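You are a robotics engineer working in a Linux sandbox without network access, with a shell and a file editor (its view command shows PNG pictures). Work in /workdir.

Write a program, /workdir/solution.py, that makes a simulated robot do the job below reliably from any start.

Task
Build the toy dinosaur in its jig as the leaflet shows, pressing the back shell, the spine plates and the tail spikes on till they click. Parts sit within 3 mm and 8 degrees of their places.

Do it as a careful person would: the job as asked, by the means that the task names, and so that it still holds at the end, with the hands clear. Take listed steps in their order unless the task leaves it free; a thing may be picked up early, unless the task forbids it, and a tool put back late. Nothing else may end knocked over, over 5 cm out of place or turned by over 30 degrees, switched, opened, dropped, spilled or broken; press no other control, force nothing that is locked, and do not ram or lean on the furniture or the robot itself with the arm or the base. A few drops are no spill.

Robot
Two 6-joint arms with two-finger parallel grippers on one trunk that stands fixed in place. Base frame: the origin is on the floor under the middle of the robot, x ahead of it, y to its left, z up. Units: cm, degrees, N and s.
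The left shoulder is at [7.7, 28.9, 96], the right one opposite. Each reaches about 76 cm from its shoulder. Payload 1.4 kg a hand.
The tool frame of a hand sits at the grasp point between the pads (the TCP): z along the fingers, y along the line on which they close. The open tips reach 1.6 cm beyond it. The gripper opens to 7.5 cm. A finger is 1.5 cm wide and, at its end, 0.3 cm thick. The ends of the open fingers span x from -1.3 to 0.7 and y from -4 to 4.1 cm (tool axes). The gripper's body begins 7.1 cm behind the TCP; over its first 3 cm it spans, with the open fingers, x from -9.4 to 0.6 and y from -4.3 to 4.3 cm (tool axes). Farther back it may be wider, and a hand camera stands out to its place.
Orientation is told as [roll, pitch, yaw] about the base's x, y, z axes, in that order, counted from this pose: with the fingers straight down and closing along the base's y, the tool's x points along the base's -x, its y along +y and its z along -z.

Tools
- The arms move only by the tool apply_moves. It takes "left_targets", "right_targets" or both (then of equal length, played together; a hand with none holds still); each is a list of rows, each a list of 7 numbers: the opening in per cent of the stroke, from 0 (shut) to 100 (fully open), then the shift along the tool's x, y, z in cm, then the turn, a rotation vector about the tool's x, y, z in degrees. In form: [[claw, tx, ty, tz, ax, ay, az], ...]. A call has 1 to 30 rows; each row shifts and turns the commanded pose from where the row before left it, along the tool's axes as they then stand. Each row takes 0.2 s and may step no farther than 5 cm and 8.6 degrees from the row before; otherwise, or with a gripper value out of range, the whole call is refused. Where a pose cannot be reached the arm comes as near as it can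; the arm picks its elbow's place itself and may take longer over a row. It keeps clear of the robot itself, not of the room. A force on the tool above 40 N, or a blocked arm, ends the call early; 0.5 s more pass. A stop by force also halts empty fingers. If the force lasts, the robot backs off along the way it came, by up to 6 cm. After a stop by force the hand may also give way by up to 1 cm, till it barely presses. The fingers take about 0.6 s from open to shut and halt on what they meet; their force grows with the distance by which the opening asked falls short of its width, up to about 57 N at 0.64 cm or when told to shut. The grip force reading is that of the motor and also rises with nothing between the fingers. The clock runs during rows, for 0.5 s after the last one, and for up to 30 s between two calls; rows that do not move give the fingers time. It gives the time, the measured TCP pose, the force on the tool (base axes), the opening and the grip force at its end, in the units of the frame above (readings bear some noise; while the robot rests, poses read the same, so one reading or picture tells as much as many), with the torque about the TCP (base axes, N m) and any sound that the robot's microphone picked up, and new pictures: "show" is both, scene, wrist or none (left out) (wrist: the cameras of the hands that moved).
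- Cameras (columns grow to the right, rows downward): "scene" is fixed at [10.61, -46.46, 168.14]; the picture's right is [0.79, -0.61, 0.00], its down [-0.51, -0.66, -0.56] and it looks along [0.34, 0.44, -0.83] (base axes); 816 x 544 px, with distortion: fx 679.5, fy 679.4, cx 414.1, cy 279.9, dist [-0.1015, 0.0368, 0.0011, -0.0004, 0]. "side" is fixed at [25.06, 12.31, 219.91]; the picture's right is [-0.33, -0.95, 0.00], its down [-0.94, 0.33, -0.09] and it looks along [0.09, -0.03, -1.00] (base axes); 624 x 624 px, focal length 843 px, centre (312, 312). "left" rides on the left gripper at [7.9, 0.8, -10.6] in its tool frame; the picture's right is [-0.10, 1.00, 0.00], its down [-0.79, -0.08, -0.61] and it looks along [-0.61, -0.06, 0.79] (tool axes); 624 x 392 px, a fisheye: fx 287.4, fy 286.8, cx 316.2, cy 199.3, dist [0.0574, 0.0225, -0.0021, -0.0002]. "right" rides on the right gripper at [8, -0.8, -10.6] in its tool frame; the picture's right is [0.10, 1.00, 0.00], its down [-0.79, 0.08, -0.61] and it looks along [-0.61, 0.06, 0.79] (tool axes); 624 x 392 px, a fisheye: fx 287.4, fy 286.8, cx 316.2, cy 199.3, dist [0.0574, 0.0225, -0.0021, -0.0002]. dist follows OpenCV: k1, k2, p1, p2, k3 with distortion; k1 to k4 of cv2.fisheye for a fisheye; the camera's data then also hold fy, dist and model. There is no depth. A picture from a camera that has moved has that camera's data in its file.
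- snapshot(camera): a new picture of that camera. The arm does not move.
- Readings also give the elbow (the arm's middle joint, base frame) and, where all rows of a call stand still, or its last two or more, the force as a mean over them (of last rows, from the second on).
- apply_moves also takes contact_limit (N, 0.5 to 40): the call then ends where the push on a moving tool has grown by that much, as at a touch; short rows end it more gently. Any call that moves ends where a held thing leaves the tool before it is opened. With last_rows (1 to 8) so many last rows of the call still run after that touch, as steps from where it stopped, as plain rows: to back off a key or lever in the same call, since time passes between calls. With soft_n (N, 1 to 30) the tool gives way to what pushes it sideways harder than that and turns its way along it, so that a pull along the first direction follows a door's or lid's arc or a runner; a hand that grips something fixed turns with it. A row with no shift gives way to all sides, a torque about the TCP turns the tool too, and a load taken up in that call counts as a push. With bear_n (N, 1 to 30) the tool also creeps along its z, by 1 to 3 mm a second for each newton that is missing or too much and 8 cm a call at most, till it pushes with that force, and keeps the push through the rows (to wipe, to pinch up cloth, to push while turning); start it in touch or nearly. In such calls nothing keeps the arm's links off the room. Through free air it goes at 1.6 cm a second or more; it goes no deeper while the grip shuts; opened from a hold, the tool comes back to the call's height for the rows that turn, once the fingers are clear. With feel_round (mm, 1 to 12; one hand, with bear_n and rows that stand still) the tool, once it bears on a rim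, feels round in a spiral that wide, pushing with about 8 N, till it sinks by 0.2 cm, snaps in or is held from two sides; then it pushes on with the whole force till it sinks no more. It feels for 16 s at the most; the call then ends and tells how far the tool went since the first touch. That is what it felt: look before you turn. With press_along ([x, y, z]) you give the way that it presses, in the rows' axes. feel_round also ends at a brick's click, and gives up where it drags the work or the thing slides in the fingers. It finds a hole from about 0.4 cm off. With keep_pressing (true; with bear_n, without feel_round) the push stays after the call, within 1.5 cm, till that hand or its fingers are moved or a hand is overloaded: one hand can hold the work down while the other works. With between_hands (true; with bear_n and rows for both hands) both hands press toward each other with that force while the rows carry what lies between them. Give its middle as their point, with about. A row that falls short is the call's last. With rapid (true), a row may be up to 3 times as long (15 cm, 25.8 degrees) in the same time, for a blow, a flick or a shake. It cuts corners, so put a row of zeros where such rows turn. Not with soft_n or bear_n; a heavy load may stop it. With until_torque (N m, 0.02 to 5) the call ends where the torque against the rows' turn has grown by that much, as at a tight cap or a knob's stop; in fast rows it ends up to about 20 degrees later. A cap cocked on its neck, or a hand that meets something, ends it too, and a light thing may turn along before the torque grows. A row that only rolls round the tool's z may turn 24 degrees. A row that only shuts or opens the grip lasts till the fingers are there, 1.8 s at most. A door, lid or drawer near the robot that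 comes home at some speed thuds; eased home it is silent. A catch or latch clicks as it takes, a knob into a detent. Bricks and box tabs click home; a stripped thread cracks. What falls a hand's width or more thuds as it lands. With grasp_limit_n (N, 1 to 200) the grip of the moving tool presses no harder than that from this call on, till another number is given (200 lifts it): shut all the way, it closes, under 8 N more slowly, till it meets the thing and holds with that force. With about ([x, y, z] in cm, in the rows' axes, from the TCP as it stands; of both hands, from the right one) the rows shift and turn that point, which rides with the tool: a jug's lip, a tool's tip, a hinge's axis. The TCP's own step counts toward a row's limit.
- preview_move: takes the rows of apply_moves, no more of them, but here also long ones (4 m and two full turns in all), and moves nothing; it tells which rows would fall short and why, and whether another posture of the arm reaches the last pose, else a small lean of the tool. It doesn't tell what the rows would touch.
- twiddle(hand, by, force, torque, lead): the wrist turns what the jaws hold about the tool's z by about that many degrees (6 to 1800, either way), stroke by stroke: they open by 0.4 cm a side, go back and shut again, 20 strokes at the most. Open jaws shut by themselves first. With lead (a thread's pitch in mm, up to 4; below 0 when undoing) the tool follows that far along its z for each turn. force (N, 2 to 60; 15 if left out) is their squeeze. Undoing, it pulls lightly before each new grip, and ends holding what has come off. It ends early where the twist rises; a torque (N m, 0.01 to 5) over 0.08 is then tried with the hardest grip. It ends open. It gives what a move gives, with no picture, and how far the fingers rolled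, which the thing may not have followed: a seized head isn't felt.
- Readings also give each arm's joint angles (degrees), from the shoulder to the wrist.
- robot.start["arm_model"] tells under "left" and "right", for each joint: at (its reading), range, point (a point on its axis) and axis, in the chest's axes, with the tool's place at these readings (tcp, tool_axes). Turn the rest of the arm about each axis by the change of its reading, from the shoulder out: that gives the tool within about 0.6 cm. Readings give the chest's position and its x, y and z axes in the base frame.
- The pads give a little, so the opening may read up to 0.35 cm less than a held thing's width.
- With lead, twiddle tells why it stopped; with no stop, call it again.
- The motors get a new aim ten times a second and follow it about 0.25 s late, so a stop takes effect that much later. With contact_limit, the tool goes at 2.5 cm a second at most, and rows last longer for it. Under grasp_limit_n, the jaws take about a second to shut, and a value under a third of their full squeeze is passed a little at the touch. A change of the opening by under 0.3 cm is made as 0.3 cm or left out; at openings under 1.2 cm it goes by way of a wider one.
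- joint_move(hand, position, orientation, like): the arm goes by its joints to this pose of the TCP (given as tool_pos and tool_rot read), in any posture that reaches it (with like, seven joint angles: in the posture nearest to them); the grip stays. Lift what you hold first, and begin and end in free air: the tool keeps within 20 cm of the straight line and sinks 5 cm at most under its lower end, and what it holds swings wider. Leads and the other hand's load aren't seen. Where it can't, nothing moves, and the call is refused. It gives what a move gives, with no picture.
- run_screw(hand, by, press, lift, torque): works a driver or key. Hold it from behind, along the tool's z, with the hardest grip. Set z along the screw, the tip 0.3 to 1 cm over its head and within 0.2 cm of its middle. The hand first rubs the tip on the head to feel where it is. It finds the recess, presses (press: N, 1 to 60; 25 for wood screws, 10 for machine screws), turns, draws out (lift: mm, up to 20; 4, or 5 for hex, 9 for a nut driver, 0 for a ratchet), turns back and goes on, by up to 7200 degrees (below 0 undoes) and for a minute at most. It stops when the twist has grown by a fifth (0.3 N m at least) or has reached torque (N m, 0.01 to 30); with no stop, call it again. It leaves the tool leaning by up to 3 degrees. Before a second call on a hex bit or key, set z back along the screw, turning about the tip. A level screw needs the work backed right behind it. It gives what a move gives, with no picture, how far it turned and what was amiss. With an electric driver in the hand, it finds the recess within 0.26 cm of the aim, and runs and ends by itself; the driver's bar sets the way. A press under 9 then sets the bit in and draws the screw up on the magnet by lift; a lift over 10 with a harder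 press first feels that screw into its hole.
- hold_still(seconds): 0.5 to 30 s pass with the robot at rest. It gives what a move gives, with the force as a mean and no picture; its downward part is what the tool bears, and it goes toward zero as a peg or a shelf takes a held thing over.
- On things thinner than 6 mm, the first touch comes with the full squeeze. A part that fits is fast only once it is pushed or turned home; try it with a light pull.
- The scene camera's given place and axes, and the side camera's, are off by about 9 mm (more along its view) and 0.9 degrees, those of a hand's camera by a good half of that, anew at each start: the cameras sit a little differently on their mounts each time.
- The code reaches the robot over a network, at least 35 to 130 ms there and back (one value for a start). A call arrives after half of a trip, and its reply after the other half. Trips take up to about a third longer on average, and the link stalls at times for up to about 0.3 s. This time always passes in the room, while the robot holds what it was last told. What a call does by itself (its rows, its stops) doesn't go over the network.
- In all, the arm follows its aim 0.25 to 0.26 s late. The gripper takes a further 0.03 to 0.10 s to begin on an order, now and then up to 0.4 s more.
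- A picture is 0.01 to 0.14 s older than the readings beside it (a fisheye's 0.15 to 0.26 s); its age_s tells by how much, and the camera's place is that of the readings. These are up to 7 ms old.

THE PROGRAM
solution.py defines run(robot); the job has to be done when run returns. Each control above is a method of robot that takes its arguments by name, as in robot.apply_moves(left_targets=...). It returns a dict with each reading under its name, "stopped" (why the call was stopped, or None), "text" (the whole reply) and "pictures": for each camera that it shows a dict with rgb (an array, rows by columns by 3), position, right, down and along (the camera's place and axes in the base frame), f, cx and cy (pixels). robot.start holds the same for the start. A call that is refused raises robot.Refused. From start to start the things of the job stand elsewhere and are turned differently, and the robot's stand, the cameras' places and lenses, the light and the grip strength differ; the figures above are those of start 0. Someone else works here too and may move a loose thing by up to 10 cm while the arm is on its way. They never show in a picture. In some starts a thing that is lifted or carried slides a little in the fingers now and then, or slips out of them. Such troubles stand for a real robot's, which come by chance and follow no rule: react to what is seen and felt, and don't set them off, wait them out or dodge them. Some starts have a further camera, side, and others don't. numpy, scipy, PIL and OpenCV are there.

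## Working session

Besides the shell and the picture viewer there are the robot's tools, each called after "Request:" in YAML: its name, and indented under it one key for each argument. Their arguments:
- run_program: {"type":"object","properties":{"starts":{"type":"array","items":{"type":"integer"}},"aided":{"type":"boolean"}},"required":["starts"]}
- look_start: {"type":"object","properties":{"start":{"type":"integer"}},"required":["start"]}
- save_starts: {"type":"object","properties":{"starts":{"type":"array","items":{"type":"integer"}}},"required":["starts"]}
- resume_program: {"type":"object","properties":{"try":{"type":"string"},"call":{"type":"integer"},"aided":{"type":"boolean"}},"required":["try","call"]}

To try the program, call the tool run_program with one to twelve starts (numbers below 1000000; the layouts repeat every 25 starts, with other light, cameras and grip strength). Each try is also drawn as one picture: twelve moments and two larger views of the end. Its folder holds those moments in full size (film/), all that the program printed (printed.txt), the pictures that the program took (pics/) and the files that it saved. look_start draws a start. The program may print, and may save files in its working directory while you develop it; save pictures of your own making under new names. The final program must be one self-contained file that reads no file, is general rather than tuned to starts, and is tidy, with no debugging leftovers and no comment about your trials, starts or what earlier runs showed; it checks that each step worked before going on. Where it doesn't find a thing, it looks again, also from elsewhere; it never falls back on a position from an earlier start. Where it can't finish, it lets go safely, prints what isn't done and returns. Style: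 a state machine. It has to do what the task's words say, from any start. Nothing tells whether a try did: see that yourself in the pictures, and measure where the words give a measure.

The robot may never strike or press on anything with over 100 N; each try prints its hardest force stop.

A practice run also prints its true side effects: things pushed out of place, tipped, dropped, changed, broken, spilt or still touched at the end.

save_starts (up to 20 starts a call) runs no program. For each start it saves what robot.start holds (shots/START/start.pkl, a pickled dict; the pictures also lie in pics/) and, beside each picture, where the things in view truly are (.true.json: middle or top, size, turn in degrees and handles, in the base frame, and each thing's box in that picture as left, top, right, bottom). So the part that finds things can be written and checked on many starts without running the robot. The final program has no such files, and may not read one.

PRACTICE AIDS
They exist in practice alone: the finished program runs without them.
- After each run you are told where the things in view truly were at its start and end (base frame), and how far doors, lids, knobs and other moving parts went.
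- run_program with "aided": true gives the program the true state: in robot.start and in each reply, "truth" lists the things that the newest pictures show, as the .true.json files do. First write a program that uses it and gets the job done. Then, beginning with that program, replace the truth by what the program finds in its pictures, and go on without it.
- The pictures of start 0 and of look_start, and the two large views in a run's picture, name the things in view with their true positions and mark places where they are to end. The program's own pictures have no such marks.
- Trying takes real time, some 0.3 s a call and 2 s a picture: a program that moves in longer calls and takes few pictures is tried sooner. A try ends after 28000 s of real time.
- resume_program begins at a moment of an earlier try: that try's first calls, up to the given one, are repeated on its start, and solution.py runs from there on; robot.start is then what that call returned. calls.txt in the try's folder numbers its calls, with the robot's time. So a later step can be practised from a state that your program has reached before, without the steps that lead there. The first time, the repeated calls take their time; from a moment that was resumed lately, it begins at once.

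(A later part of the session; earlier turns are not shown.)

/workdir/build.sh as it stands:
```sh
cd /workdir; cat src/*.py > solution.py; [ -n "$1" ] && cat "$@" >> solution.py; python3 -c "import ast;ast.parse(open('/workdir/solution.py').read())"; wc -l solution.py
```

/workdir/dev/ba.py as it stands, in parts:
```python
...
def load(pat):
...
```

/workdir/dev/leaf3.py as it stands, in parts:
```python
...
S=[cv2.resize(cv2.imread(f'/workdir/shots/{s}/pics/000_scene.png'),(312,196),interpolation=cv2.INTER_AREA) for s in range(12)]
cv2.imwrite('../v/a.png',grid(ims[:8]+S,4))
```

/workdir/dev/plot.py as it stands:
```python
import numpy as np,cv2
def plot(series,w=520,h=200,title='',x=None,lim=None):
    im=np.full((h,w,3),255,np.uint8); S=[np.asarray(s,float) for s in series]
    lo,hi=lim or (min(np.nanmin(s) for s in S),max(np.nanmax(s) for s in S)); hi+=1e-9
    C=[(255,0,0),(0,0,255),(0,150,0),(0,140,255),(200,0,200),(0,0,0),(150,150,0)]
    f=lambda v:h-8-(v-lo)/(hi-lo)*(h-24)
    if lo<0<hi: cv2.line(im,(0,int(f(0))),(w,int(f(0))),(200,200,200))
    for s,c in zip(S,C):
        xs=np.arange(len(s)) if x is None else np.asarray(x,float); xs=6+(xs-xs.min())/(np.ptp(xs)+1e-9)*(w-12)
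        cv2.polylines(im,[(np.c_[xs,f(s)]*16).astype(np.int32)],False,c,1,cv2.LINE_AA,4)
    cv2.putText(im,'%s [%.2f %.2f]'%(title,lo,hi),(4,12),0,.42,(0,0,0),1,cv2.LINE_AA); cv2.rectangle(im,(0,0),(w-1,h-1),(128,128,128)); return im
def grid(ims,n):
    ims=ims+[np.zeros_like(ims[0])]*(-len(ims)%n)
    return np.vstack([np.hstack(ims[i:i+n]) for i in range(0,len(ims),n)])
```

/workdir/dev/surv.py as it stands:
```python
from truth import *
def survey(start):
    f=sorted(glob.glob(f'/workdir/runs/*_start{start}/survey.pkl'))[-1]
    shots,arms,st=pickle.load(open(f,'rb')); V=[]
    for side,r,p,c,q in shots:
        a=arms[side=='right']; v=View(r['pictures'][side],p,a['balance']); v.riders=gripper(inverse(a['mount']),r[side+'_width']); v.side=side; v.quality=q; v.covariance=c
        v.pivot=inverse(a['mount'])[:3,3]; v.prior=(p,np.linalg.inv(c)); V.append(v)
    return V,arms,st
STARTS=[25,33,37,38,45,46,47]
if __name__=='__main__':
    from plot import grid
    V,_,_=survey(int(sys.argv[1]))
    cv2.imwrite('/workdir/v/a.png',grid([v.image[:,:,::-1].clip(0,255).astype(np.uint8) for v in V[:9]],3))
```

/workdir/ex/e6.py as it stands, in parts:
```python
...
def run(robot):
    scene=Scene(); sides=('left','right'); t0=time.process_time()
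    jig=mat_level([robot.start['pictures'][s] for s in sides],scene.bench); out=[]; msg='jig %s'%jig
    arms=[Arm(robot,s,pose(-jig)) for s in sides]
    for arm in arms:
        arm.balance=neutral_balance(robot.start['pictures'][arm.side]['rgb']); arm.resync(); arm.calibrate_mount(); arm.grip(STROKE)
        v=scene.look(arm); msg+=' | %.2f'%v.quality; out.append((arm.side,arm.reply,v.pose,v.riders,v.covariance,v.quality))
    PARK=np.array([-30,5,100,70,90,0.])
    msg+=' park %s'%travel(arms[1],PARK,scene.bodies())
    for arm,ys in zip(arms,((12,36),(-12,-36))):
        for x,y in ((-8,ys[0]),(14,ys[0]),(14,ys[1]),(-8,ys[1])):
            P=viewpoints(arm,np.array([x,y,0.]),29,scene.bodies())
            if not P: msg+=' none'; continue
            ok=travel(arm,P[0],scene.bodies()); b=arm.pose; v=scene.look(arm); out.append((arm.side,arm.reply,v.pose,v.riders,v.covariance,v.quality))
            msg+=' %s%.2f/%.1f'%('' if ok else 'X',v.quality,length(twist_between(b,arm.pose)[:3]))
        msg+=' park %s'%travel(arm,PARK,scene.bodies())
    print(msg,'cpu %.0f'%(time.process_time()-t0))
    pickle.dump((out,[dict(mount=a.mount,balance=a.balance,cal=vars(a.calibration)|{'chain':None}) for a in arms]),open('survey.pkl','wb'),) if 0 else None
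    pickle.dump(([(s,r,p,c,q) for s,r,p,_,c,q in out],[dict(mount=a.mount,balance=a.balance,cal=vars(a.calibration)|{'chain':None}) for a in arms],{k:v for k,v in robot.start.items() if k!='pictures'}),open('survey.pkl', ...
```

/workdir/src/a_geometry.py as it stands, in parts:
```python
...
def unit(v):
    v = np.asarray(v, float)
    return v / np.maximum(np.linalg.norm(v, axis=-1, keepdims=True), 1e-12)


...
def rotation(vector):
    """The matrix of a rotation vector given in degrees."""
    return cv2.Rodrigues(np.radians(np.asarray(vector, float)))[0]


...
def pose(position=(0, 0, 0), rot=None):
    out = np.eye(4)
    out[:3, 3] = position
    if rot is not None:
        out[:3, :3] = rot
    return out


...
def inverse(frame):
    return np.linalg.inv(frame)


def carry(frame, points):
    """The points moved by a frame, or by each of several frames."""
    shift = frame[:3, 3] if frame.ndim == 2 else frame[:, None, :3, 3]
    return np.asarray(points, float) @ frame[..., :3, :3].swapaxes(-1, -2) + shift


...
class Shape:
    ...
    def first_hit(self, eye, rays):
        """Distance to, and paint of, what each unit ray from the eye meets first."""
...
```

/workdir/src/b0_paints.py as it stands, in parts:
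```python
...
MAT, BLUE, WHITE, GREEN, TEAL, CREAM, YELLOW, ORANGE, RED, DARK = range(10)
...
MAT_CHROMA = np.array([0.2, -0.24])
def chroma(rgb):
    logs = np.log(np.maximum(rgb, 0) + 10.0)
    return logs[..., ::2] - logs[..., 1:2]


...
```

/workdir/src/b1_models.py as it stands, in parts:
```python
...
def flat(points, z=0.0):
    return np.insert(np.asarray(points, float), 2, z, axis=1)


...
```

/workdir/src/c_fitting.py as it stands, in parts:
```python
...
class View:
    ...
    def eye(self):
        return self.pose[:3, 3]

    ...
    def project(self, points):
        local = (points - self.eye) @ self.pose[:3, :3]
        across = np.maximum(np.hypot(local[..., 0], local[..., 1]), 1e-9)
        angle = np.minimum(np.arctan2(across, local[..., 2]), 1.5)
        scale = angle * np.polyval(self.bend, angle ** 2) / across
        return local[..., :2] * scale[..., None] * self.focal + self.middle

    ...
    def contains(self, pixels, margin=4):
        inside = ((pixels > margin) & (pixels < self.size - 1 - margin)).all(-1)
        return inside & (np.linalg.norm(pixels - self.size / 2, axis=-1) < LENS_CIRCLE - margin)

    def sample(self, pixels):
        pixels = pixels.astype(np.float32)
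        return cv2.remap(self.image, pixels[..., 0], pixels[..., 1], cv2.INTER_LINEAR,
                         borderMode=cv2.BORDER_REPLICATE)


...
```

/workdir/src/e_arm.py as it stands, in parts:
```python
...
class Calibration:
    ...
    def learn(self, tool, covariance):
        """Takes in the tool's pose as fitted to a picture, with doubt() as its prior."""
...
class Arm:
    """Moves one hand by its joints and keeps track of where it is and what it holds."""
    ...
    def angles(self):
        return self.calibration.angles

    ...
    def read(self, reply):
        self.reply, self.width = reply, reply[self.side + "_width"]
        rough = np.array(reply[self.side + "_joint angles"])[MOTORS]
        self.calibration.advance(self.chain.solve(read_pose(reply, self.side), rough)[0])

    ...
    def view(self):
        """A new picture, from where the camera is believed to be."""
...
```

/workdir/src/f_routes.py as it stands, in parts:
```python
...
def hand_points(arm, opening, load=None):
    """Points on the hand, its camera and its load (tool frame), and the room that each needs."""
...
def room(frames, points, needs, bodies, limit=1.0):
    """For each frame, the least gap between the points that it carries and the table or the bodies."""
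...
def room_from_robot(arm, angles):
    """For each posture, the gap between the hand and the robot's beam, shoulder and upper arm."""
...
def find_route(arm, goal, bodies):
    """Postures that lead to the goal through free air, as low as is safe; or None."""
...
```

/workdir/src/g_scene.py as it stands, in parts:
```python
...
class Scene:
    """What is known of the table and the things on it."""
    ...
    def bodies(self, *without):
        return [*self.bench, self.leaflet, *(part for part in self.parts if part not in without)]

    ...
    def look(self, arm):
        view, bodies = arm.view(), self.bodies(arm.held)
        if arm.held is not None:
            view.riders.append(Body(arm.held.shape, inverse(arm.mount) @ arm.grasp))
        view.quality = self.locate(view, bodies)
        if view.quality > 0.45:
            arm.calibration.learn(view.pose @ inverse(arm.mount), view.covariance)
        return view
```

```bash
cd /workdir/dev && cat > leaf5.py <<'E'
from surv import *
from plot import grid
from scipy.optimize import minimize
V,_,_=survey(47)
def plane(p,res=.1):
    x,y,yaw,lean=p
    u,w=np.meshgrid(np.arange(-23,23,res),np.arange(32,-2,-res))
    L=np.stack([0*u,-u,w],-1); return carry(pose((x,y,-.8),rotation(Z*yaw)@rotation(Y*lean)),L.reshape(-1,3)),u.shape
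def rect(v,p,res=.1):
    P,sh=plane(p,res); px=v.project(P).reshape(*sh,2); im=v.sample(px); ok=v.contains(px)&(first_hit(v.blockers,v.eye,unit(P-v.eye))[2]<0).reshape(sh)
    return im,ok
def cost(p):
    R=[rect(V[k],p,.25) for k in (3,4,6,7,8)]; c=0;n=0
    G=[cv2.GaussianBlur(np.log(im.mean(2)+20),(0,0),1)-cv2.GaussianBlur(np.log(im.mean(2)+20),(0,0),6) for im,_ in R]
    for i in range(5):
        for j in range(i):
            m=cv2.erode((R[i][1]&R[j][1]).astype(np.uint8),np.ones((9,9)))>0; m[:,:10]=0;m[:,-10:]=0;m[-10:]=0;m[:14]=0
            if m.sum()>200: c+=np.corrcoef(G[i][m],G[j][m])[0,1]*m.sum();n+=m.sum()
    return -c/n
r=minimize(lambda q:cost([q[0],-1.1,q[1],q[2]]),[20.4,0,28],method='Nelder-Mead',options=dict(maxfev=90,initial_simplex=np.array([20.4,0,28])+np.vstack([np.zeros(3),np.diag([.4,1,3])])))
print(r.x,r.fun); p=[r.x[0],-1.1,r.x[1],r.x[2]]
ims=[]
for k in (3,4,7,8):
    im,ok=rect(V[k],p,.05); im=im[:,:,::-1].clip(0,255).astype(np.uint8).copy()
    for u in range(-20,21,5): cv2.putText(im,'|%d'%u,(int((u+23)*20)-2,675),0,.4,(0,0,255))
    for w in range(0,31,5): cv2.putText(im,'-%d'%w,(0,int((32-w)*20)+4),0,.4,(0,0,255))
    ims.append(im)
cv2.imwrite('../v/a.png',grid(ims,2))
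E
time python3 leaf5.py
```

```text
[20.276 -0.125 29.577] -0.9375655843962704
real	0m9.947s
user	0m9.589s
sys	0m0.312s
```

View /workdir/v/a.png

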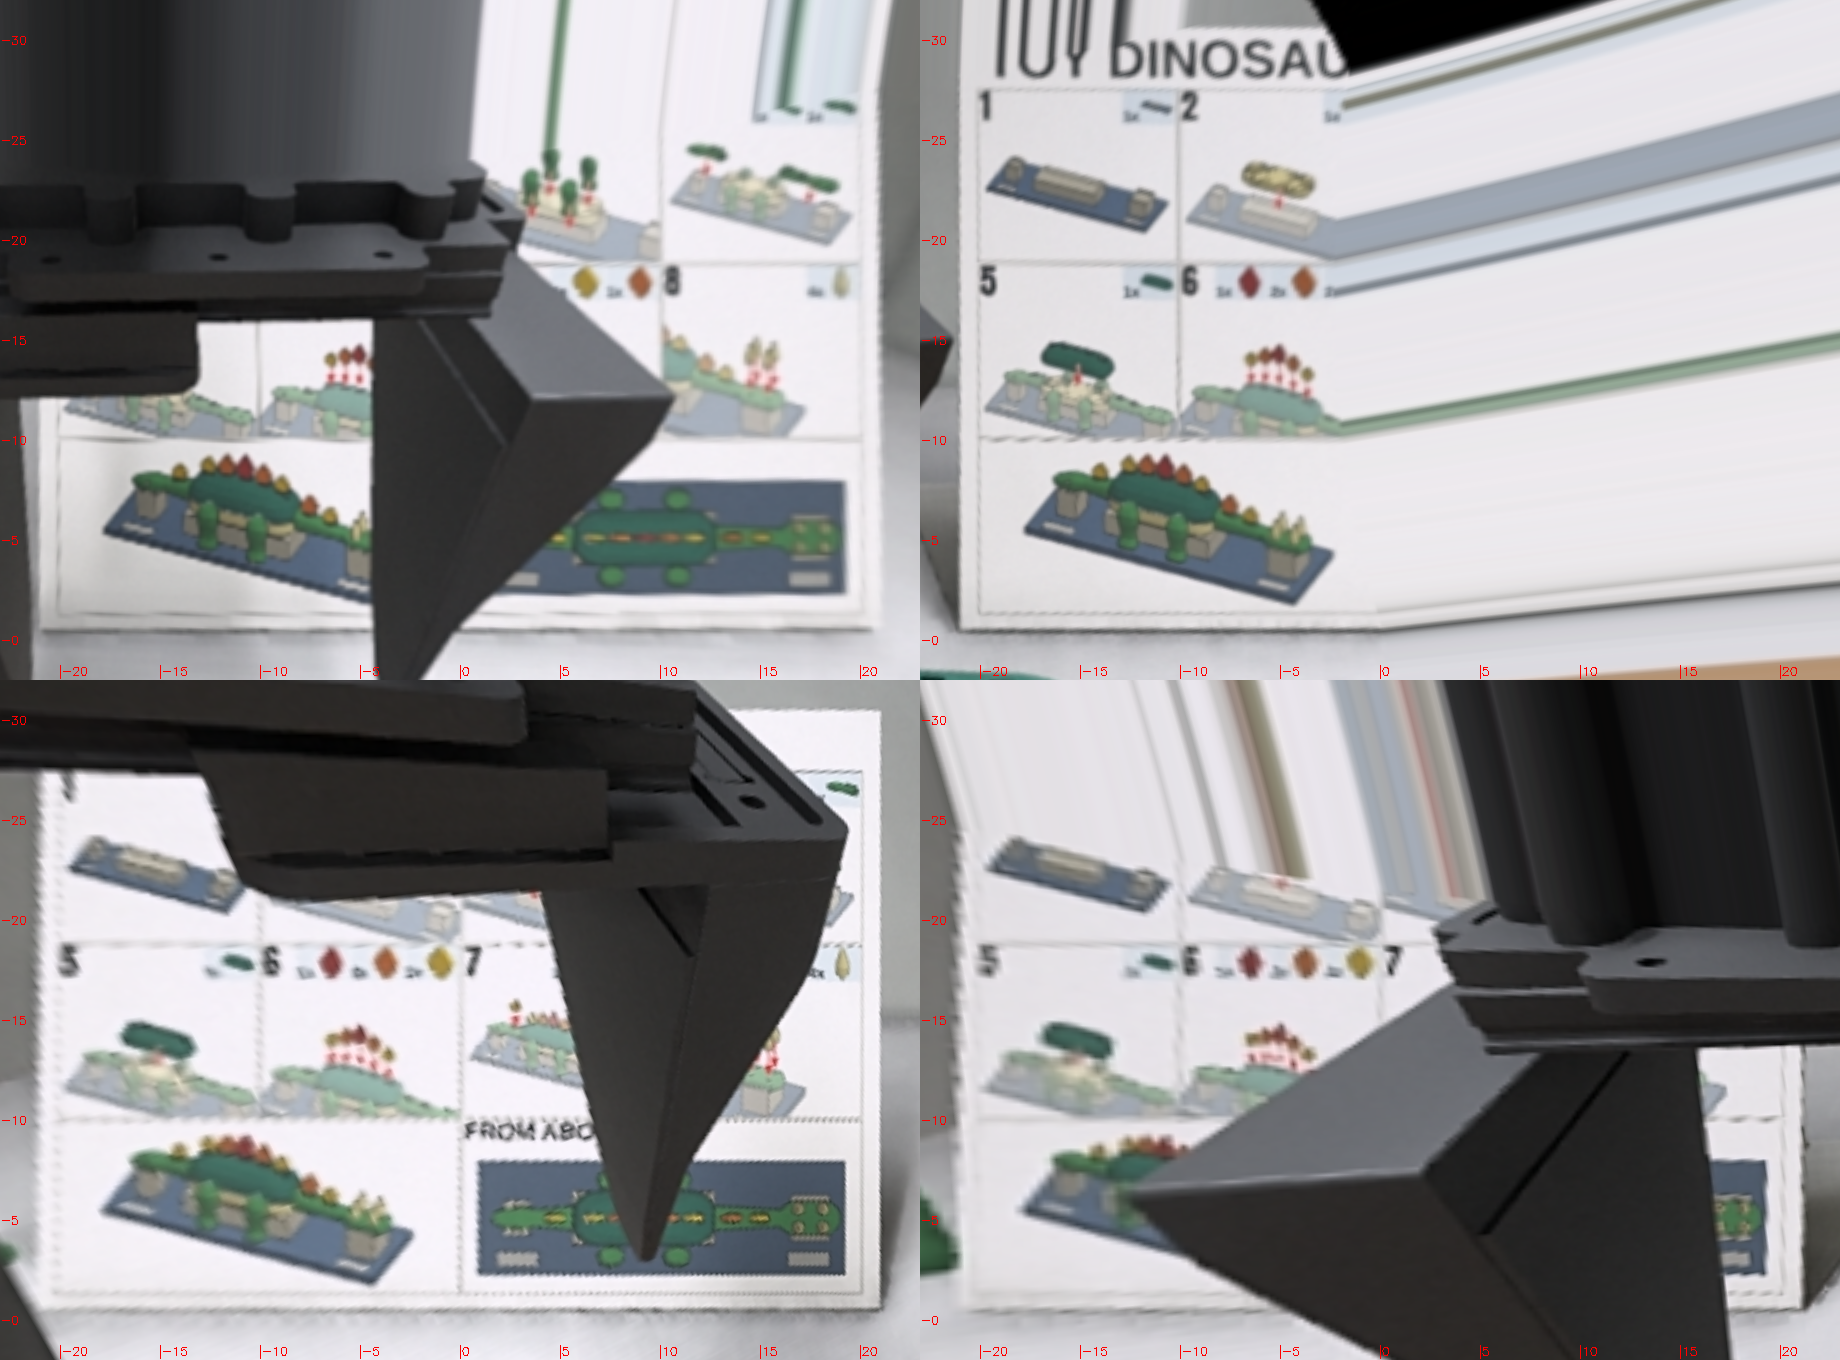

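```bash
cd /workdir/dev && cat >> surv.py <<'E'
class Fake:
    def __init__(s,start): s.start=start
def fake_arms(start):
    f=sorted(glob.glob(f'/workdir/runs/*_start{start}/survey.pkl'))[-1]
    shots,A,st=pickle.load(open(f,'rb')); st=dict(st); st['pictures']={s:r['pictures'][s] for s,r,*_ in shots[:2]}
    out=[]
    for side,a in zip(('left','right'),A):
        arm=Arm(Fake(st),side,np.eye(4)); ch=arm.chain; vars(arm.calibration).update(a['cal']); arm.calibration.chain=ch; arm.mount=a['mount']; arm.balance=a['balance']; out.append(arm)
    return out,shots
E
cat > dbg1.py <<'E'
from surv import *
PARK=np.array([-30,5,100,70,90,0.])
for s,k in ((38,0),(45,1),(47,1),(47,0)):
    arms,shots=fake_arms(s); arm=arms[k]; sc=Scene()
    for side,r,*_ in shots:
        if side!=arm.side: continue
        arm.read(r); pts,needs=hand_points(arm,7.5)
        print(s,side,arm.angles.round(),'route',find_route(arm,PARK,sc.bodies()) is not None,'room',room(arm.pose[None],pts,needs,sc.bodies(),5),room_from_robot(arm,np.array([arm.angles,PARK])),r['stopped'],r['time'])
E
python3 dbg1.py; tail -12 ../runs/013_start45/calls.txt | cut -c1-200
```

```text
38 left [53. 34. 67. 79. 89. 52.] route True room [5.] [13.138  9.946] None 10.8
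38 left [49. 45. 64. 77. 88. 26.] route True room [5.] [11.499  9.946] None 27.0
38 left [34. 60. 40. 67. 91. -2.] route True room [5.] [16.037  9.946] None 30.4
38 left [11. 50. 57. 72. 92. -1.] route True room [5.] [14.538  9.946] None 34.3
38 left [19. 31. 93. 75. 93. -2.] route True room [5.] [10.25   9.946] None 37.5
45 right [45. 18. 90. 72. 90. 45.] route True room [5.] [13.068  9.552] None 22.6
45 right [54. 46. 67. 74. 82. 54.] route True room [5.] [7.993 9.552] None 49.8
45 right [40. 58. 46. 66. 91. -2.] route True room [5.] [16.088  9.552] None 53.5
45 right [16. 42. 72. 65. 92. -2.] route True room [5.] [15.617  9.552] None 57.2
45 right [31. 28. 99. 74. 91. -2.] route True room [5.] [8.412 9.552] None 60.6
47 right [44. 18. 90. 72. 90. 44.] route True room [5.] [12.907 10.579] None 21.9
47 right [58. 41. 51. 76. 91. -1.] route True room [5.] [13.535 10.579] None 45.9
47 right [38. 58. 40. 57. 86.  0.] route True room [5.] [19.633 10.579] None 50.0
47 right [15. 48. 65. 58. 84. -3.] route True room [5.] [19.28  10.579] None 53.8
47 right [22. 28. 93. 68. 86. -6.] route True room [5.] [12.996 10.579] None 57.0
47 left [11. 22. 84. 74. 90. 11.] route True room [5.] [11.613  9.664] None 10.8
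47 left [11. 22. 84. 74. 90. 11.] route True room [5.] [11.613  9.664] None 27.5
47 left [-2. 49. 62. 62. 90. -3.] route True room [5.] [17.062  9.664] None 30.9
47 left [-26.  48.  68.  46.  91.  -4.] route True room [5.] [20.64   9.664] None 34.4
47 left [-41.  45.  68.  78.  86.  24.] route True room [5.] [12.874  9.664] None 38.0
30 40.5 s apply_moves
31 41.3 s apply_moves
32 44.2 s apply_moves
33 49.0 s apply_moves
34 49.8 s apply_moves
35 52.7 s apply_moves
36 53.5 s apply_moves
37 56.4 s apply_moves
38 57.2 s apply_moves
39 59.8 s apply_moves
40 60.6 s apply_moves
41 64.1 s apply_moves
```

```bash
cd /workdir && df -h . | tail -1; ls runs/013_start45 runs/013_start45/pics | head -40; du -sh runs/013_start45; free -g | head -2; cat runs/013_start45/printed.txt | cut -c1-300
```

```text
/dev/vda        252G  2.2G   80G   3% /
runs/013_start45:
calls.txt
film
film.png
pics
printed.txt
solution.py
survey.pkl

runs/013_start45/pics:
000_left.json
000_left.png
000_right.json
000_right.png
000_scene.json
000_scene.png
000_side.json
000_side.png
003_left.json
003_left.png
005_left.json
005_left.png
008_left.json
008_left.png
010_left.json
010_left.png
012_left.json
012_left.png
016_right.json
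016_right.png
018_right.json
018_right.png
021_right.json
021_right.png
023_right.json
023_right.png
026_right.json
026_right.png
030_left.json
030_left.png
20M	runs/013_start45
               total        used        free      shared  buff/cache   available
Mem:               3           0           3           0           0           3
jig [36.5 20.  72.8] | 0.72 | 0.81 park False 0.71/0.2 0.80/0.3 0.87/0.2 0.81/0.1 park True 0.80/0.2 0.76/0.2 0.71/0.3 0.76/0.1 park False cpu 2
```

```bash
cd /workdir && cat > ex/zlog.py <<'E'


# ---- development harness (not part of the final program)
import pickle, time, traceback, os
np.set_printoptions(precision=2, suppress=True, linewidth=200)
_run = run
class Recorder:
    def __init__(self, robot):
        self.robot, self.start, self.Refused = robot, robot.start, robot.Refused
        self.file = open('replies.pkl', 'wb'); self.n = 0; self.pics = 0; self.log = open('log.txt', 'w'); self.time = 0
        pickle.dump(robot.start, self.file)
    def __getattr__(self, name):
        def call(**kw):
            try: reply = getattr(self.robot, name)(**kw)
            except self.Refused as e:
                pickle.dump((name, kw, str(e)), self.file); note('REFUSED', name, str(e)[:200]); raise
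            self.n += 1; self.pics += len(reply.get('pictures', {})); self.time = reply.get('time')
            slim = dict(reply); slim['pictures'] = {k: {a: (cv2.imencode('.png', b, [cv2.IMWRITE_PNG_COMPRESSION, 1])[1] if a == 'rgb' else b) for a, b in p.items()} for k, p in reply.get('pictures', {}).items()}
            pickle.dump((name, kw, slim), self.file); self.file.flush()
            if reply.get('stopped') or reply.get('heard') or 'out of reach' in reply['text']:
                note('  !', name, reply.get('stopped'), reply.get('heard'), reply['text'][:reply['text'].find('time:')][:260].replace('\n', ' '))
            return reply
        return call
def note(*words):
    print('%d %.0fs' % (REC.n, REC.time or 0), *words, file=REC.log, flush=True)
def run(robot):
    global REC
    REC = Recorder(robot); t0 = time.time()
    try: _run(REC)
    except Exception: note(traceback.format_exc()); print(traceback.format_exc()[-600:])
    print('calls %d pics %d sim %.0f cpu %.0f wall %.0f' % (REC.n, REC.pics, REC.time or 0, time.process_time(), time.time() - t0))
E
python3 - <<'E'
import re
s=open('/workdir/src/g_scene.py').read()
s=s.replace('''            arm.calibration.learn(view.pose @ inverse(arm.mount), view.covariance)
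        return view''','''            arm.calibration.learn(view.pose @ inverse(arm.mount), view.covariance)
        return view

    def balance_colours(self, arm, view):
        """Sets a camera's colour balance by the mat in one of its pictures."""
        points = flat(np.mgrid[-16:15:1.5, -46:38:1.5].reshape(2, -1).T)
        pixels = view.project(points)
        seen = view.contains(pixels) & (first_hit(self.bench + view.blockers, view.eye, unit(points - view.eye))[1] == MAT)
        arm.balance = arm.balance + np.median(chroma(view.sample(pixels[None, seen])[0]), 0) - MAT_CHROMA''')
open('/workdir/src/g_scene.py','w').write(s)
s=open('/workdir/ex/e6.py').read()
s=s.replace("v=scene.look(arm); msg+=' | %.2f'%v.quality;","v=scene.look(arm); b0=arm.balance; scene.balance_colours(arm,v); msg+=' | %.2f %s'%(v.quality,arm.balance-b0);")
s=re.sub(r"    pickle.dump\(\(out,.*if 0 else None\n","",s)
open('/workdir/ex/e6.py','w').write(s)
E
bash build.sh ex/e6.py ex/zlog.py
```

```text
1183 solution.py
```

Request:
run_program:
  starts: [45,26,27,28,29,30,31,32,34]

```text
start 45: the program ran to its end; ended at 64 s after 41 calls; force stops 0; side effects: none; picture: runs/014_start45/film.png
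truly, at the start (base frame, cm): belly shell middle [23.8, 49.2, 74.1], turned -146.0 degrees; dinosaur leg middle [19.6, 22.6, 75.6], turned 66.0 degrees; dinosaur leg middle [33.6, 55.3, 75.6], turned 180.0 degrees; dinosaur leg middle [27.6, 37.9, 75.6], turned -175.0 degrees; dinosaur leg middle [57.4, 43.9, 74.8], turned -174.0 degrees; dinosaur head middle [26.5, -24.0, 74.1], turned 153.0 degrees; dinosaur tail middle [24.8, 6.8, 74.1], turned -87.0 degrees; back shell middle [40.2, 44.4, 74.9], turned 41.0 degrees; small spine plate middle [41.0, -11.0, 74.6], turned -90.0 degrees; medium spine plate middle [41.0, -21.0, 74.9], turned -90.0 degrees; large spine plate middle [46.5, -11.0, 75.2], turned -90.0 degrees; medium spine plate middle [41.0, -6.0, 74.9], turned -90.0 degrees; small spine plate middle [46.5, -6.0, 74.6], turned -90.0 degrees; medium spine plate middle [46.5, -16.0, 74.9], turned -90.0 degrees; small spine plate middle [41.0, -16.0, 74.6], turned -90.0 degrees; small spine plate middle [46.5, -21.0, 74.6], turned -90.0 degrees
truly, at the end (base frame, cm): belly shell middle [23.8, 49.2, 74.1], turned -146.0 degrees; dinosaur leg middle [19.6, 22.6, 75.6], turned 66.0 degrees; dinosaur leg middle [33.6, 55.3, 75.6], turned 180.0 degrees; dinosaur leg middle [27.6, 37.9, 75.6], turned -175.0 degrees; dinosaur leg middle [57.4, 43.9, 74.8], turned -174.0 degrees; dinosaur head middle [26.5, -24.0, 74.1], turned 153.0 degrees; dinosaur tail middle [24.8, 6.8, 74.1], turned -87.0 degrees; back shell middle [40.2, 44.4, 74.9], turned 41.0 degrees; small spine plate middle [41.0, -11.0, 74.6], turned -90.0 degrees; medium spine plate middle [41.0, -21.0, 74.9], turned -90.0 degrees; large spine plate middle [46.5, -11.0, 75.2], turned -90.0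 degrees; medium spine plate middle [41.0, -6.0, 74.9], turned -90.0 degrees; small spine plate middle [46.5, -6.0, 74.6], turned -90.0 degrees; medium spine plate middle [46.5, -16.0, 74.9], turned -90.0 degrees; small spine plate middle [41.0, -16.0, 74.6], turned -90.0 degrees; small spine plate middle [46.5, -21.0, 74.6], turned -90.0 degrees
jig [36.5 20.  72.8] | 0.72 [-0.   -0.01] | 0.81 [-0.  0.] park False 0.69/0.2 0.78/0.3 0.87/0.1 0.80/0.0 park True 0.80/0.2 0.77/0.2 0.72/0.2 0.77/0.1 park False cpu 2
calls 41 pics 18 sim 64 cpu 2 wall 70

start 26: the program ran to its end; ended at 59 s after 41 calls; force stops 0; side effects: none; picture: runs/014_start26/film.png
truly, at the start (base frame, cm): belly shell middle [32.0, 42.9, 74.1], turned 83.0 degrees; dinosaur leg middle [25.4, 45.1, 75.6], turned -37.0 degrees; dinosaur leg middle [40.0, 49.5, 74.8], turned -57.0 degrees; dinosaur leg middle [28.0, 22.4, 75.6], turned 172.0 degrees; dinosaur leg middle [54.6, 19.5, 75.6], turned -122.0 degrees; dinosaur head middle [28.9, -22.4, 74.1], turned -100.0 degrees; dinosaur tail middle [24.0, 0.7, 74.1], turned -80.0 degrees; back shell middle [59.6, 40.3, 74.2], turned 48.0 degrees; small spine plate middle [46.0, -21.0, 74.6], turned -90.0 degrees; medium spine plate middle [46.0, -31.0, 74.9], turned -90.0 degrees; large spine plate middle [51.5, -21.0, 75.2], turned -90.0 degrees; medium spine plate middle [46.0, -16.0, 74.9], turned -90.0 degrees; small spine plate middle [51.5, -16.0, 74.6], turned -90.0 degrees; medium spine plate middle [51.5, -26.0, 74.9], turned -90.0 degrees; small spine plate middle [46.0, -26.0, 74.6], turned -90.0 degrees; small spine plate middle [51.5, -31.0, 74.6], turned -90.0 degrees
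truly, at the end (base frame, cm): belly shell middle [32.0, 42.9, 74.1], turned 83.0 degrees; dinosaur leg middle [25.4, 45.1, 75.6], turned -37.0 degrees; dinosaur leg middle [40.0, 49.5, 74.8], turned -57.0 degrees; dinosaur leg middle [28.0, 22.4, 75.6], turned 172.0 degrees; dinosaur leg middle [54.6, 19.5, 75.6], turned -122.0 degrees; dinosaur head middle [28.9, -22.4, 74.1], turned -100.0 degrees; dinosaur tail middle [24.0, 0.7, 74.1], turned -80.0 degrees; back shell middle [59.6, 40.3, 74.2], turned 48.0 degrees; small spine plate middle [46.0, -21.0, 74.6], turned -90.0 degrees; medium spine plate middle [46.0, -31.0, 74.9], turned -90.0 degrees; large spine plate middle [51.5, -21.0, 75.2], turned -90.0 degrees; medium spine plate middle [46.0, -16.0, 74.9], turned -90.0 degrees; small spine plate middle [51.5, -16.0, 74.6], turned -90.0 degrees; medium spine plate middle [51.5, -26.0, 74.9], turned -90.0 degrees; small spine plate middle [46.0, -26.0, 74.6], turned -90.0 degrees; small spine plate middle [51.5, -31.0, 74.6], turned -90.0 degrees
jig [40.5  9.5 72.8] | 0.70 [ 0.01 -0.01] | 0.69 [ 0. -0.] park True 0.67/0.2 0.68/0.2 0.68/0.1 0.62/0.1 park True 0.74/0.5 0.77/0.1 0.55/0.2 0.73/0.1 park True cpu 2
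calls 41 pics 18 sim 59 cpu 3 wall 65

start 27: the program ran to its end; ended at 61 s after 41 calls; force stops 0; side effects: none; picture: runs/014_start27/film.png
truly, at the start (base frame, cm): belly shell middle [51.5, 29.5, 74.1], turned -86.0 degrees; dinosaur leg middle [42.8, 44.5, 74.8], turned 8.0 degrees; dinosaur leg middle [38.2, 19.9, 75.6], turned -146.0 degrees; dinosaur leg middle [62.0, 8.2, 75.6], turned 126.0 degrees; dinosaur leg middle [48.1, 39.8, 75.6], turned 137.0 degrees; dinosaur head middle [42.5, -39.8, 74.1], turned -170.0 degrees; dinosaur tail middle [39.8, -8.2, 74.1], turned -87.0 degrees; back shell middle [63.3, 40.3, 74.9], turned -111.0 degrees; small spine plate middle [56.0, -26.0, 74.6], turned -90.0 degrees; medium spine plate middle [56.0, -36.0, 74.9], turned -90.0 degrees; large spine plate middle [61.5, -26.0, 75.2], turned -90.0 degrees; medium spine plate middle [56.0, -21.0, 74.9], turned -90.0 degrees; small spine plate middle [61.5, -21.0, 74.6], turned -90.0 degrees; medium spine plate middle [61.5, -31.0, 74.9], turned -90.0 degrees; small spine plate middle [56.0, -31.0, 74.6], turned -90.0 degrees; small spine plate middle [61.5, -36.0, 74.6], turned -90.0 degrees
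truly, at the end (base frame, cm): belly shell middle [51.5, 29.5, 74.1], turned -86.0 degrees; dinosaur leg middle [42.8, 44.5, 74.8], turned 8.0 degrees; dinosaur leg middle [38.2, 19.9, 75.6], turned -146.0 degrees; dinosaur leg middle [62.0, 8.2, 75.6], turned 126.0 degrees; dinosaur leg middle [48.1, 39.8, 75.6], turned 137.0 degrees; dinosaur head middle [42.5, -39.8, 74.1], turned -170.0 degrees; dinosaur tail middle [39.8, -8.2, 74.1], turned -87.0 degrees; back shell middle [63.3, 40.3, 74.9], turned -111.0 degrees; small spine plate middle [56.0, -26.0, 74.6], turned -90.0 degrees; medium spine plate middle [56.0, -36.0, 74.9], turned -90.0 degrees; large spine plate middle [61.5, -26.0, 75.2], turned -90.0 degrees; medium spine plate middle [56.0, -21.0, 74.9], turned -90.0 degrees; small spine plate middle [61.5, -21.0, 74.6], turned -90.0 degrees; medium spine plate middle [61.5, -31.0, 74.9], turned -90.0 degrees; small spine plate middle [56.0, -31.0, 74.6], turned -90.0 degrees; small spine plate middle [61.5, -36.0, 74.6], turned -90.0 degrees
jig [48.5  6.5 72.8] | 0.77 [-0. -0.] | 0.69 [-0.01  0.01] park True 0.80/0.0 0.80/0.3 0.58/0.2 0.75/0.1 park True 0.75/1.1 0.72/0.1 0.70/0.1 0.70/0.1 park True cpu 2
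calls 41 pics 18 sim 61 cpu 2 wall 72

start 28: the program ran to its end; ended at 61 s after 41 calls; force stops 0; side effects: none; picture: runs/014_start28/film.png
truly, at the start (base frame, cm): belly shell middle [34.7, 48.7, 74.1], turned -12.0 degrees; dinosaur leg middle [19.1, 48.3, 75.6], turned 48.0 degrees; dinosaur leg middle [47.1, 30.0, 75.6], turned -151.0 degrees; dinosaur leg middle [32.4, 36.2, 75.6], turned -23.0 degrees; dinosaur leg middle [22.9, 27.4, 75.6], turned 101.0 degrees; dinosaur head middle [49.5, -5.3, 74.1], turned 87.0 degrees; dinosaur tail middle [24.8, 1.8, 74.1], turned -87.0 degrees; back shell middle [52.7, 45.4, 74.5], turned -21.0 degrees; small spine plate middle [41.0, -16.0, 74.6], turned -90.0 degrees; medium spine plate middle [41.0, -26.0, 74.9], turned -90.0 degrees; large spine plate middle [46.5, -16.0, 75.2], turned -90.0 degrees; medium spine plate middle [41.0, -11.0, 74.9], turned -90.0 degrees; small spine plate middle [46.5, -11.0, 74.6], turned -90.0 degrees; medium spine plate middle [46.5, -21.0, 74.9], turned -90.0 degrees; small spine plate middle [41.0, -21.0, 74.6], turned -90.0 degrees; small spine plate middle [46.5, -26.0, 74.6], turned -90.0 degrees
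truly, at the end (base frame, cm): belly shell middle [34.7, 48.7, 74.1], turned -12.0 degrees; dinosaur leg middle [19.1, 48.3, 75.6], turned 48.0 degrees; dinosaur leg middle [47.1, 30.0, 75.6], turned -151.0 degrees; dinosaur leg middle [32.4, 36.2, 75.6], turned -23.0 degrees; dinosaur leg middle [22.9, 27.4, 75.6], turned 101.0 degrees; dinosaur head middle [49.5, -5.3, 74.1], turned 87.0 degrees; dinosaur tail middle [24.8, 1.8, 74.1], turned -87.0 degrees; back shell middle [52.7, 45.4, 74.5], turned -21.0 degrees; small spine plate middle [41.0, -16.0, 74.6], turned -90.0 degrees; medium spine plate middle [41.0, -26.0, 74.9], turned -90.0 degrees; large spine plate middle [46.5, -16.0, 75.2], turned -90.0 degrees; medium spine plate middle [41.0, -11.0, 74.9], turned -90.0 degrees; small spine plate middle [46.5, -11.0, 74.6], turned -90.0 degrees; medium spine plate middle [46.5, -21.0, 74.9], turned -90.0 degrees; small spine plate middle [41.0, -21.0, 74.6], turned -90.0 degrees; small spine plate middle [46.5, -26.0, 74.6], turned -90.0 degrees
jig [35.5 13.  72.8] | 0.69 [0.   0.02] | 0.73 [-0.01  0.03] park True 0.71/0.1 0.82/0.2 0.82/0.1 0.85/0.1 park True 0.72/1.2 0.79/0.2 0.88/0.2 0.77/0.1 park True cpu 2
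calls 41 pics 18 sim 61 cpu 2 wall 68

start 29: the program ran to its end; ended at 62 s after 41 calls; force stops 0; side effects: none; picture: runs/014_start29/film.png
truly, at the start (base frame, cm): belly shell middle [29.8, 60.3, 73.3], turned -175.0 degrees; dinosaur leg middle [37.7, 38.6, 75.6], turned -168.0 degrees; dinosaur leg middle [26.9, 19.7, 75.6], turned -103.0 degrees; dinosaur leg middle [27.4, 37.1, 75.6], turned 76.0 degrees; dinosaur leg middle [51.2, 30.9, 75.6], turned -7.0 degrees; dinosaur head middle [48.9, -35.0, 73.7], turned 78.0 degrees; dinosaur tail middle [53.1, 5.5, 74.1], turned -102.0 degrees; back shell middle [55.3, 44.8, 74.9], turned -121.0 degrees; small spine plate middle [46.0, -16.0, 74.6], turned -90.0 degrees; medium spine plate middle [46.0, -26.0, 74.9], turned -90.0 degrees; large spine plate middle [51.5, -16.0, 75.2], turned -90.0 degrees; medium spine plate middle [46.0, -11.0, 74.9], turned -90.0 degrees; small spine plate middle [51.5, -11.0, 74.6], turned -90.0 degrees; medium spine plate middle [51.5, -21.0, 74.9], turned -90.0 degrees; small spine plate middle [46.0, -21.0, 74.6], turned -90.0 degrees; small spine plate middle [51.5, -26.0, 74.6], turned -90.0 degrees
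truly, at the end (base frame, cm): belly shell middle [29.8, 60.3, 73.3], turned -175.0 degrees; dinosaur leg middle [37.7, 38.6, 75.6], turned -168.0 degrees; dinosaur leg middle [26.9, 19.7, 75.6], turned -103.0 degrees; dinosaur leg middle [27.4, 37.1, 75.6], turned 76.0 degrees; dinosaur leg middle [51.2, 30.9, 75.6], turned -7.0 degrees; dinosaur head middle [48.9, -35.0, 73.7], turned 78.0 degrees; dinosaur tail middle [53.1, 5.5, 74.1], turned -102.0 degrees; back shell middle [55.3, 44.8, 74.9], turned -121.0 degrees; small spine plate middle [46.0, -16.0, 74.6], turned -90.0 degrees; medium spine plate middle [46.0, -26.0, 74.9], turned -90.0 degrees; large spine plate middle [51.5, -16.0, 75.2], turned -90.0 degrees; medium spine plate middle [46.0, -11.0, 74.9], turned -90.0 degrees; small spine plate middle [51.5, -11.0, 74.6], turned -90.0 degrees; medium spine plate middle [51.5, -21.0, 74.9], turned -90.0 degrees; small spine plate middle [46.0, -21.0, 74.6], turned -90.0 degrees; small spine plate middle [51.5, -26.0, 74.6], turned -90.0 degrees
jig [42.  13.  72.8] | 0.80 [ 0.02 -0.02] | 0.70 [ 0.02 -0.01] park True 0.79/0.3 0.86/0.1 0.77/0.3 0.80/0.3 park True 0.75/0.5 0.79/0.2 0.74/0.2 0.78/0.0 park True cpu 2
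calls 41 pics 18 sim 62 cpu 2 wall 70

start 30: the program ran to its end; ended at 58 s after 41 calls; force stops 0; side effects: none; picture: runs/014_start30/film.png
truly, at the start (base frame, cm): belly shell middle [46.5, 34.5, 74.1], turned -86.0 degrees; dinosaur leg middle [29.6, 33.2, 75.6], turned 78.0 degrees; dinosaur leg middle [29.9, 53.5, 74.8], turned -74.0 degrees; dinosaur leg middle [35.6, 22.8, 75.6], turned -151.0 degrees; dinosaur leg middle [60.0, 18.6, 75.6], turned -16.0 degrees; dinosaur head middle [33.1, -21.6, 74.1], turned 178.0 degrees; dinosaur tail middle [34.8, -3.2, 74.1], turned -87.0 degrees; back shell middle [62.9, 42.0, 74.5], turned 120.0 degrees; small spine plate middle [51.0, -21.0, 74.6], turned -90.0 degrees; medium spine plate middle [51.0, -31.0, 74.9], turned -90.0 degrees; large spine plate middle [56.5, -21.0, 75.2], turned -90.0 degrees; medium spine plate middle [51.0, -16.0, 74.9], turned -90.0 degrees; small spine plate middle [56.5, -16.0, 74.6], turned -90.0 degrees; medium spine plate middle [56.5, -26.0, 74.9], turned -90.0 degrees; small spine plate middle [51.0, -26.0, 74.6], turned -90.0 degrees; small spine plate middle [56.5, -31.0, 74.6], turned -90.0 degrees
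truly, at the end (base frame, cm): belly shell middle [46.5, 34.5, 74.1], turned -86.0 degrees; dinosaur leg middle [29.6, 33.2, 75.6], turned 78.0 degrees; dinosaur leg middle [29.9, 53.5, 74.8], turned -74.0 degrees; dinosaur leg middle [35.6, 22.8, 75.6], turned -151.0 degrees; dinosaur leg middle [60.0, 18.6, 75.6], turned -16.0 degrees; dinosaur head middle [33.1, -21.6, 74.1], turned 178.0 degrees; dinosaur tail middle [34.8, -3.2, 74.1], turned -87.0 degrees; back shell middle [62.9, 42.0, 74.5], turned 120.0 degrees; small spine plate middle [51.0, -21.0, 74.6], turned -90.0 degrees; medium spine plate middle [51.0, -31.0, 74.9], turned -90.0 degrees; large spine plate middle [56.5, -21.0, 75.2], turned -90.0 degrees; medium spine plate middle [51.0, -16.0, 74.9], turned -90.0 degrees; small spine plate middle [56.5, -16.0, 74.6], turned -90.0 degrees; medium spine plate middle [56.5, -26.0, 74.9], turned -90.0 degrees; small spine plate middle [51.0, -26.0, 74.6], turned -90.0 degrees; small spine plate middle [56.5, -31.0, 74.6], turned -90.0 degrees
jig [47.   7.  72.8] | 0.74 [0.   0.01] | 0.77 [0.01 0.02] park True 0.75/0.4 0.82/0.1 0.69/0.1 0.77/0.2 park True 0.81/0.4 0.79/0.2 0.78/0.1 0.80/0.1 park True cpu 2
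calls 41 pics 18 sim 58 cpu 3 wall 65

start 31: the program ran to its end; ended at 57 s after 41 calls; force stops 0; side effects: none; picture: runs/014_start31/film.png
truly, at the start (base frame, cm): belly shell middle [34.7, 12.3, 74.1], turned 92.0 degrees; dinosaur leg middle [29.0, 36.1, 75.6], turned 131.0 degrees; dinosaur leg middle [33.0, 22.7, 75.6], turned -58.0 degrees; dinosaur leg middle [41.7, 44.6, 74.8], turned 44.0 degrees; dinosaur leg middle [43.0, 24.3, 75.6], turned -103.0 degrees; dinosaur head middle [54.3, -45.6, 73.7], turned 99.0 degrees; dinosaur tail middle [36.0, -9.8, 74.1], turned -102.0 degrees; back shell middle [60.4, 37.7, 74.9], turned 113.0 degrees; small spine plate middle [51.0, -26.0, 74.6], turned -90.0 degrees; medium spine plate middle [51.0, -36.0, 74.9], turned -90.0 degrees; large spine plate middle [56.5, -26.0, 75.2], turned -90.0 degrees; medium spine plate middle [51.0, -21.0, 74.9], turned -90.0 degrees; small spine plate middle [56.5, -21.0, 74.6], turned -90.0 degrees; medium spine plate middle [56.5, -31.0, 74.9], turned -90.0 degrees; small spine plate middle [51.0, -31.0, 74.6], turned -90.0 degrees; small spine plate middle [56.5, -36.0, 74.6], turned -90.0 degrees
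truly, at the end (base frame, cm): belly shell middle [34.7, 12.3, 74.1], turned 92.0 degrees; dinosaur leg middle [29.0, 36.1, 75.6], turned 131.0 degrees; dinosaur leg middle [33.0, 22.7, 75.6], turned -58.0 degrees; dinosaur leg middle [41.7, 44.6, 74.8], turned 44.0 degrees; dinosaur leg middle [43.0, 24.3, 75.6], turned -103.0 degrees; dinosaur head middle [54.3, -45.6, 73.7], turned 99.0 degrees; dinosaur tail middle [36.0, -9.8, 74.1], turned -102.0 degrees; back shell middle [60.4, 37.7, 74.9], turned 113.0 degrees; small spine plate middle [51.0, -26.0, 74.6], turned -90.0 degrees; medium spine plate middle [51.0, -36.0, 74.9], turned -90.0 degrees; large spine plate middle [56.5, -26.0, 75.2], turned -90.0 degrees; medium spine plate middle [51.0, -21.0, 74.9], turned -90.0 degrees; small spine plate middle [56.5, -21.0, 74.6], turned -90.0 degrees; medium spine plate middle [56.5, -31.0, 74.9], turned -90.0 degrees; small spine plate middle [51.0, -31.0, 74.6], turned -90.0 degrees; small spine plate middle [56.5, -36.0, 74.6], turned -90.0 degrees
jig [47.5  3.5 72.8] | 0.74 [ 0. -0.] | 0.63 [-0.    0.01] park True 0.74/0.2 0.75/0.2 0.63/0.2 0.65/0.1 park True 0.73/1.1 0.73/0.1 0.70/0.1 0.65/0.1 park True cpu 2
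calls 41 pics 18 sim 57 cpu 3 wall 64

start 32: the program ran to its end; ended at 65 s after 41 calls; force stops 0; side effects: none; picture: runs/014_start32/film.png
truly, at the start (base frame, cm): belly shell middle [51.5, 39.5, 74.1], turned -86.0 degrees; dinosaur leg middle [40.9, 43.9, 75.6], turned -9.0 degrees; dinosaur leg middle [40.6, 23.0, 75.6], turned 129.0 degrees; dinosaur leg middle [34.5, 47.1, 75.6], turned 27.0 degrees; dinosaur leg middle [37.9, 33.8, 75.6], turned 2.0 degrees; dinosaur head middle [44.7, -32.1, 73.9], turned 92.0 degrees; dinosaur tail middle [37.3, 1.5, 74.1], turned -129.0 degrees; back shell middle [61.5, 46.6, 74.9], turned -96.0 degrees; small spine plate middle [56.0, -16.0, 74.6], turned -90.0 degrees; medium spine plate middle [56.0, -26.0, 74.9], turned -90.0 degrees; large spine plate middle [61.5, -16.0, 75.2], turned -90.0 degrees; medium spine plate middle [56.0, -11.0, 74.9], turned -90.0 degrees; small spine plate middle [61.5, -11.0, 74.6], turned -90.0 degrees; medium spine plate middle [61.5, -21.0, 74.9], turned -90.0 degrees; small spine plate middle [56.0, -21.0, 74.6], turned -90.0 degrees; small spine plate middle [61.5, -26.0, 74.6], turned -90.0 degrees
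truly, at the end (base frame, cm): belly shell middle [51.5, 39.5, 74.1], turned -86.0 degrees; dinosaur leg middle [40.9, 43.9, 75.6], turned -9.0 degrees; dinosaur leg middle [40.6, 23.0, 75.6], turned 129.0 degrees; dinosaur leg middle [34.5, 47.1, 75.6], turned 27.0 degrees; dinosaur leg middle [37.9, 33.8, 75.6], turned 2.0 degrees; dinosaur head middle [44.7, -32.1, 73.9], turned 92.0 degrees; dinosaur tail middle [37.3, 1.5, 74.1], turned -129.0 degrees; back shell middle [61.5, 46.6, 74.9], turned -96.0 degrees; small spine plate middle [56.0, -16.0, 74.6], turned -90.0 degrees; medium spine plate middle [56.0, -26.0, 74.9], turned -90.0 degrees; large spine plate middle [61.5, -16.0, 75.2], turned -90.0 degrees; medium spine plate middle [56.0, -11.0, 74.9], turned -90.0 degrees; small spine plate middle [61.5, -11.0, 74.6], turned -90.0 degrees; medium spine plate middle [61.5, -21.0, 74.9], turned -90.0 degrees; small spine plate middle [56.0, -21.0, 74.6], turned -90.0 degrees; small spine plate middle [61.5, -26.0, 74.6], turned -90.0 degrees
jig [50.5 15.5 72.8] | 0.72 [-0.01 -0.01] | 0.69 [-0.   -0.02] park True 0.71/0.4 0.71/0.1 0.61/0.0 0.72/0.1 park True 0.68/0.1 0.65/0.3 0.66/0.2 0.63/0.2 park True cpu 2
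calls 41 pics 18 sim 65 cpu 2 wall 66

start 34: the program ran to its end; ended at 60 s after 41 calls; force stops 0; side effects: none; picture: runs/014_start34/film.png
truly, at the start (base frame, cm): belly shell middle [49.8, 32.3, 74.1], turned 22.0 degrees; dinosaur leg middle [43.6, 20.5, 75.6], turned -3.0 degrees; dinosaur leg middle [48.3, 21.8, 75.6], turned -16.0 degrees; dinosaur leg middle [47.1, 8.8, 75.6], turned -118.0 degrees; dinosaur leg middle [47.1, 2.3, 75.6], turned -160.0 degrees; dinosaur head middle [23.7, -18.1, 74.1], turned -39.0 degrees; dinosaur tail middle [49.8, -28.0, 74.1], turned -89.0 degrees; back shell middle [38.8, 44.4, 74.1], turned 2.0 degrees; small spine plate middle [41.0, -31.0, 74.6], turned -90.0 degrees; medium spine plate middle [41.0, -41.0, 74.9], turned -90.0 degrees; large spine plate middle [46.5, -31.0, 75.2], turned -90.0 degrees; medium spine plate middle [41.0, -26.0, 74.9], turned -90.0 degrees; small spine plate middle [46.5, -26.0, 74.6], turned -90.0 degrees; medium spine plate middle [46.5, -36.0, 74.9], turned -90.0 degrees; small spine plate middle [41.0, -36.0, 74.6], turned -90.0 degrees; small spine plate middle [46.5, -41.0, 74.6], turned -90.0 degrees
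truly, at the end (base frame, cm): belly shell middle [49.8, 32.3, 74.1], turned 22.0 degrees; dinosaur leg middle [43.6, 20.5, 75.6], turned -3.0 degrees; dinosaur leg middle [48.3, 21.8, 75.6], turned -16.0 degrees; dinosaur leg middle [47.1, 8.8, 75.6], turned -118.0 degrees; dinosaur leg middle [47.1, 2.3, 75.6], turned -160.0 degrees; dinosaur head middle [23.7, -18.1, 74.1], turned -39.0 degrees; dinosaur tail middle [49.8, -28.0, 74.1], turned -89.0 degrees; back shell middle [38.8, 44.4, 74.1], turned 2.0 degrees; small spine plate middle [41.0, -31.0, 74.6], turned -90.0 degrees; medium spine plate middle [41.0, -41.0, 74.9], turned -90.0 degrees; large spine plate middle [46.5, -31.0, 75.2], turned -90.0 degrees; medium spine plate middle [41.0, -26.0, 74.9], turned -90.0 degrees; small spine plate middle [46.5, -26.0, 74.6], turned -90.0 degrees; medium spine plate middle [46.5, -36.0, 74.9], turned -90.0 degrees; small spine plate middle [41.0, -36.0, 74.6], turned -90.0 degrees; small spine plate middle [46.5, -41.0, 74.6], turned -90.0 degrees
jig [36.5  2.  72.8] | 0.71 [-0.01  0.01] | 0.69 [-0.  0.] park True 0.68/0.2 0.65/0.2 0.65/0.2 0.73/0.1 park False 0.72/0.2 0.61/0.2 0.69/0.1 0.77/0.1 park True cpu 2
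calls 41 pics 18 sim 60 cpu 3 wall 62
```

```bash
cd /workdir; cat runs/014_start*/log.txt | cut -c1-330
```

```text
32 42s   ! apply_moves stopped in row 6 (left hand): the arm was blocked (forearm on something outside); the commanded pose is now the measured one None 
23 27s   ! apply_moves stopped in row 17 (right hand): the arm was blocked (forearm on something outside); the commanded pose is now the measured one None 
41 64s   ! apply_moves stopped in row 13 (right hand): the arm was blocked (forearm on something outside); the commanded pose is now the measured one None 
```

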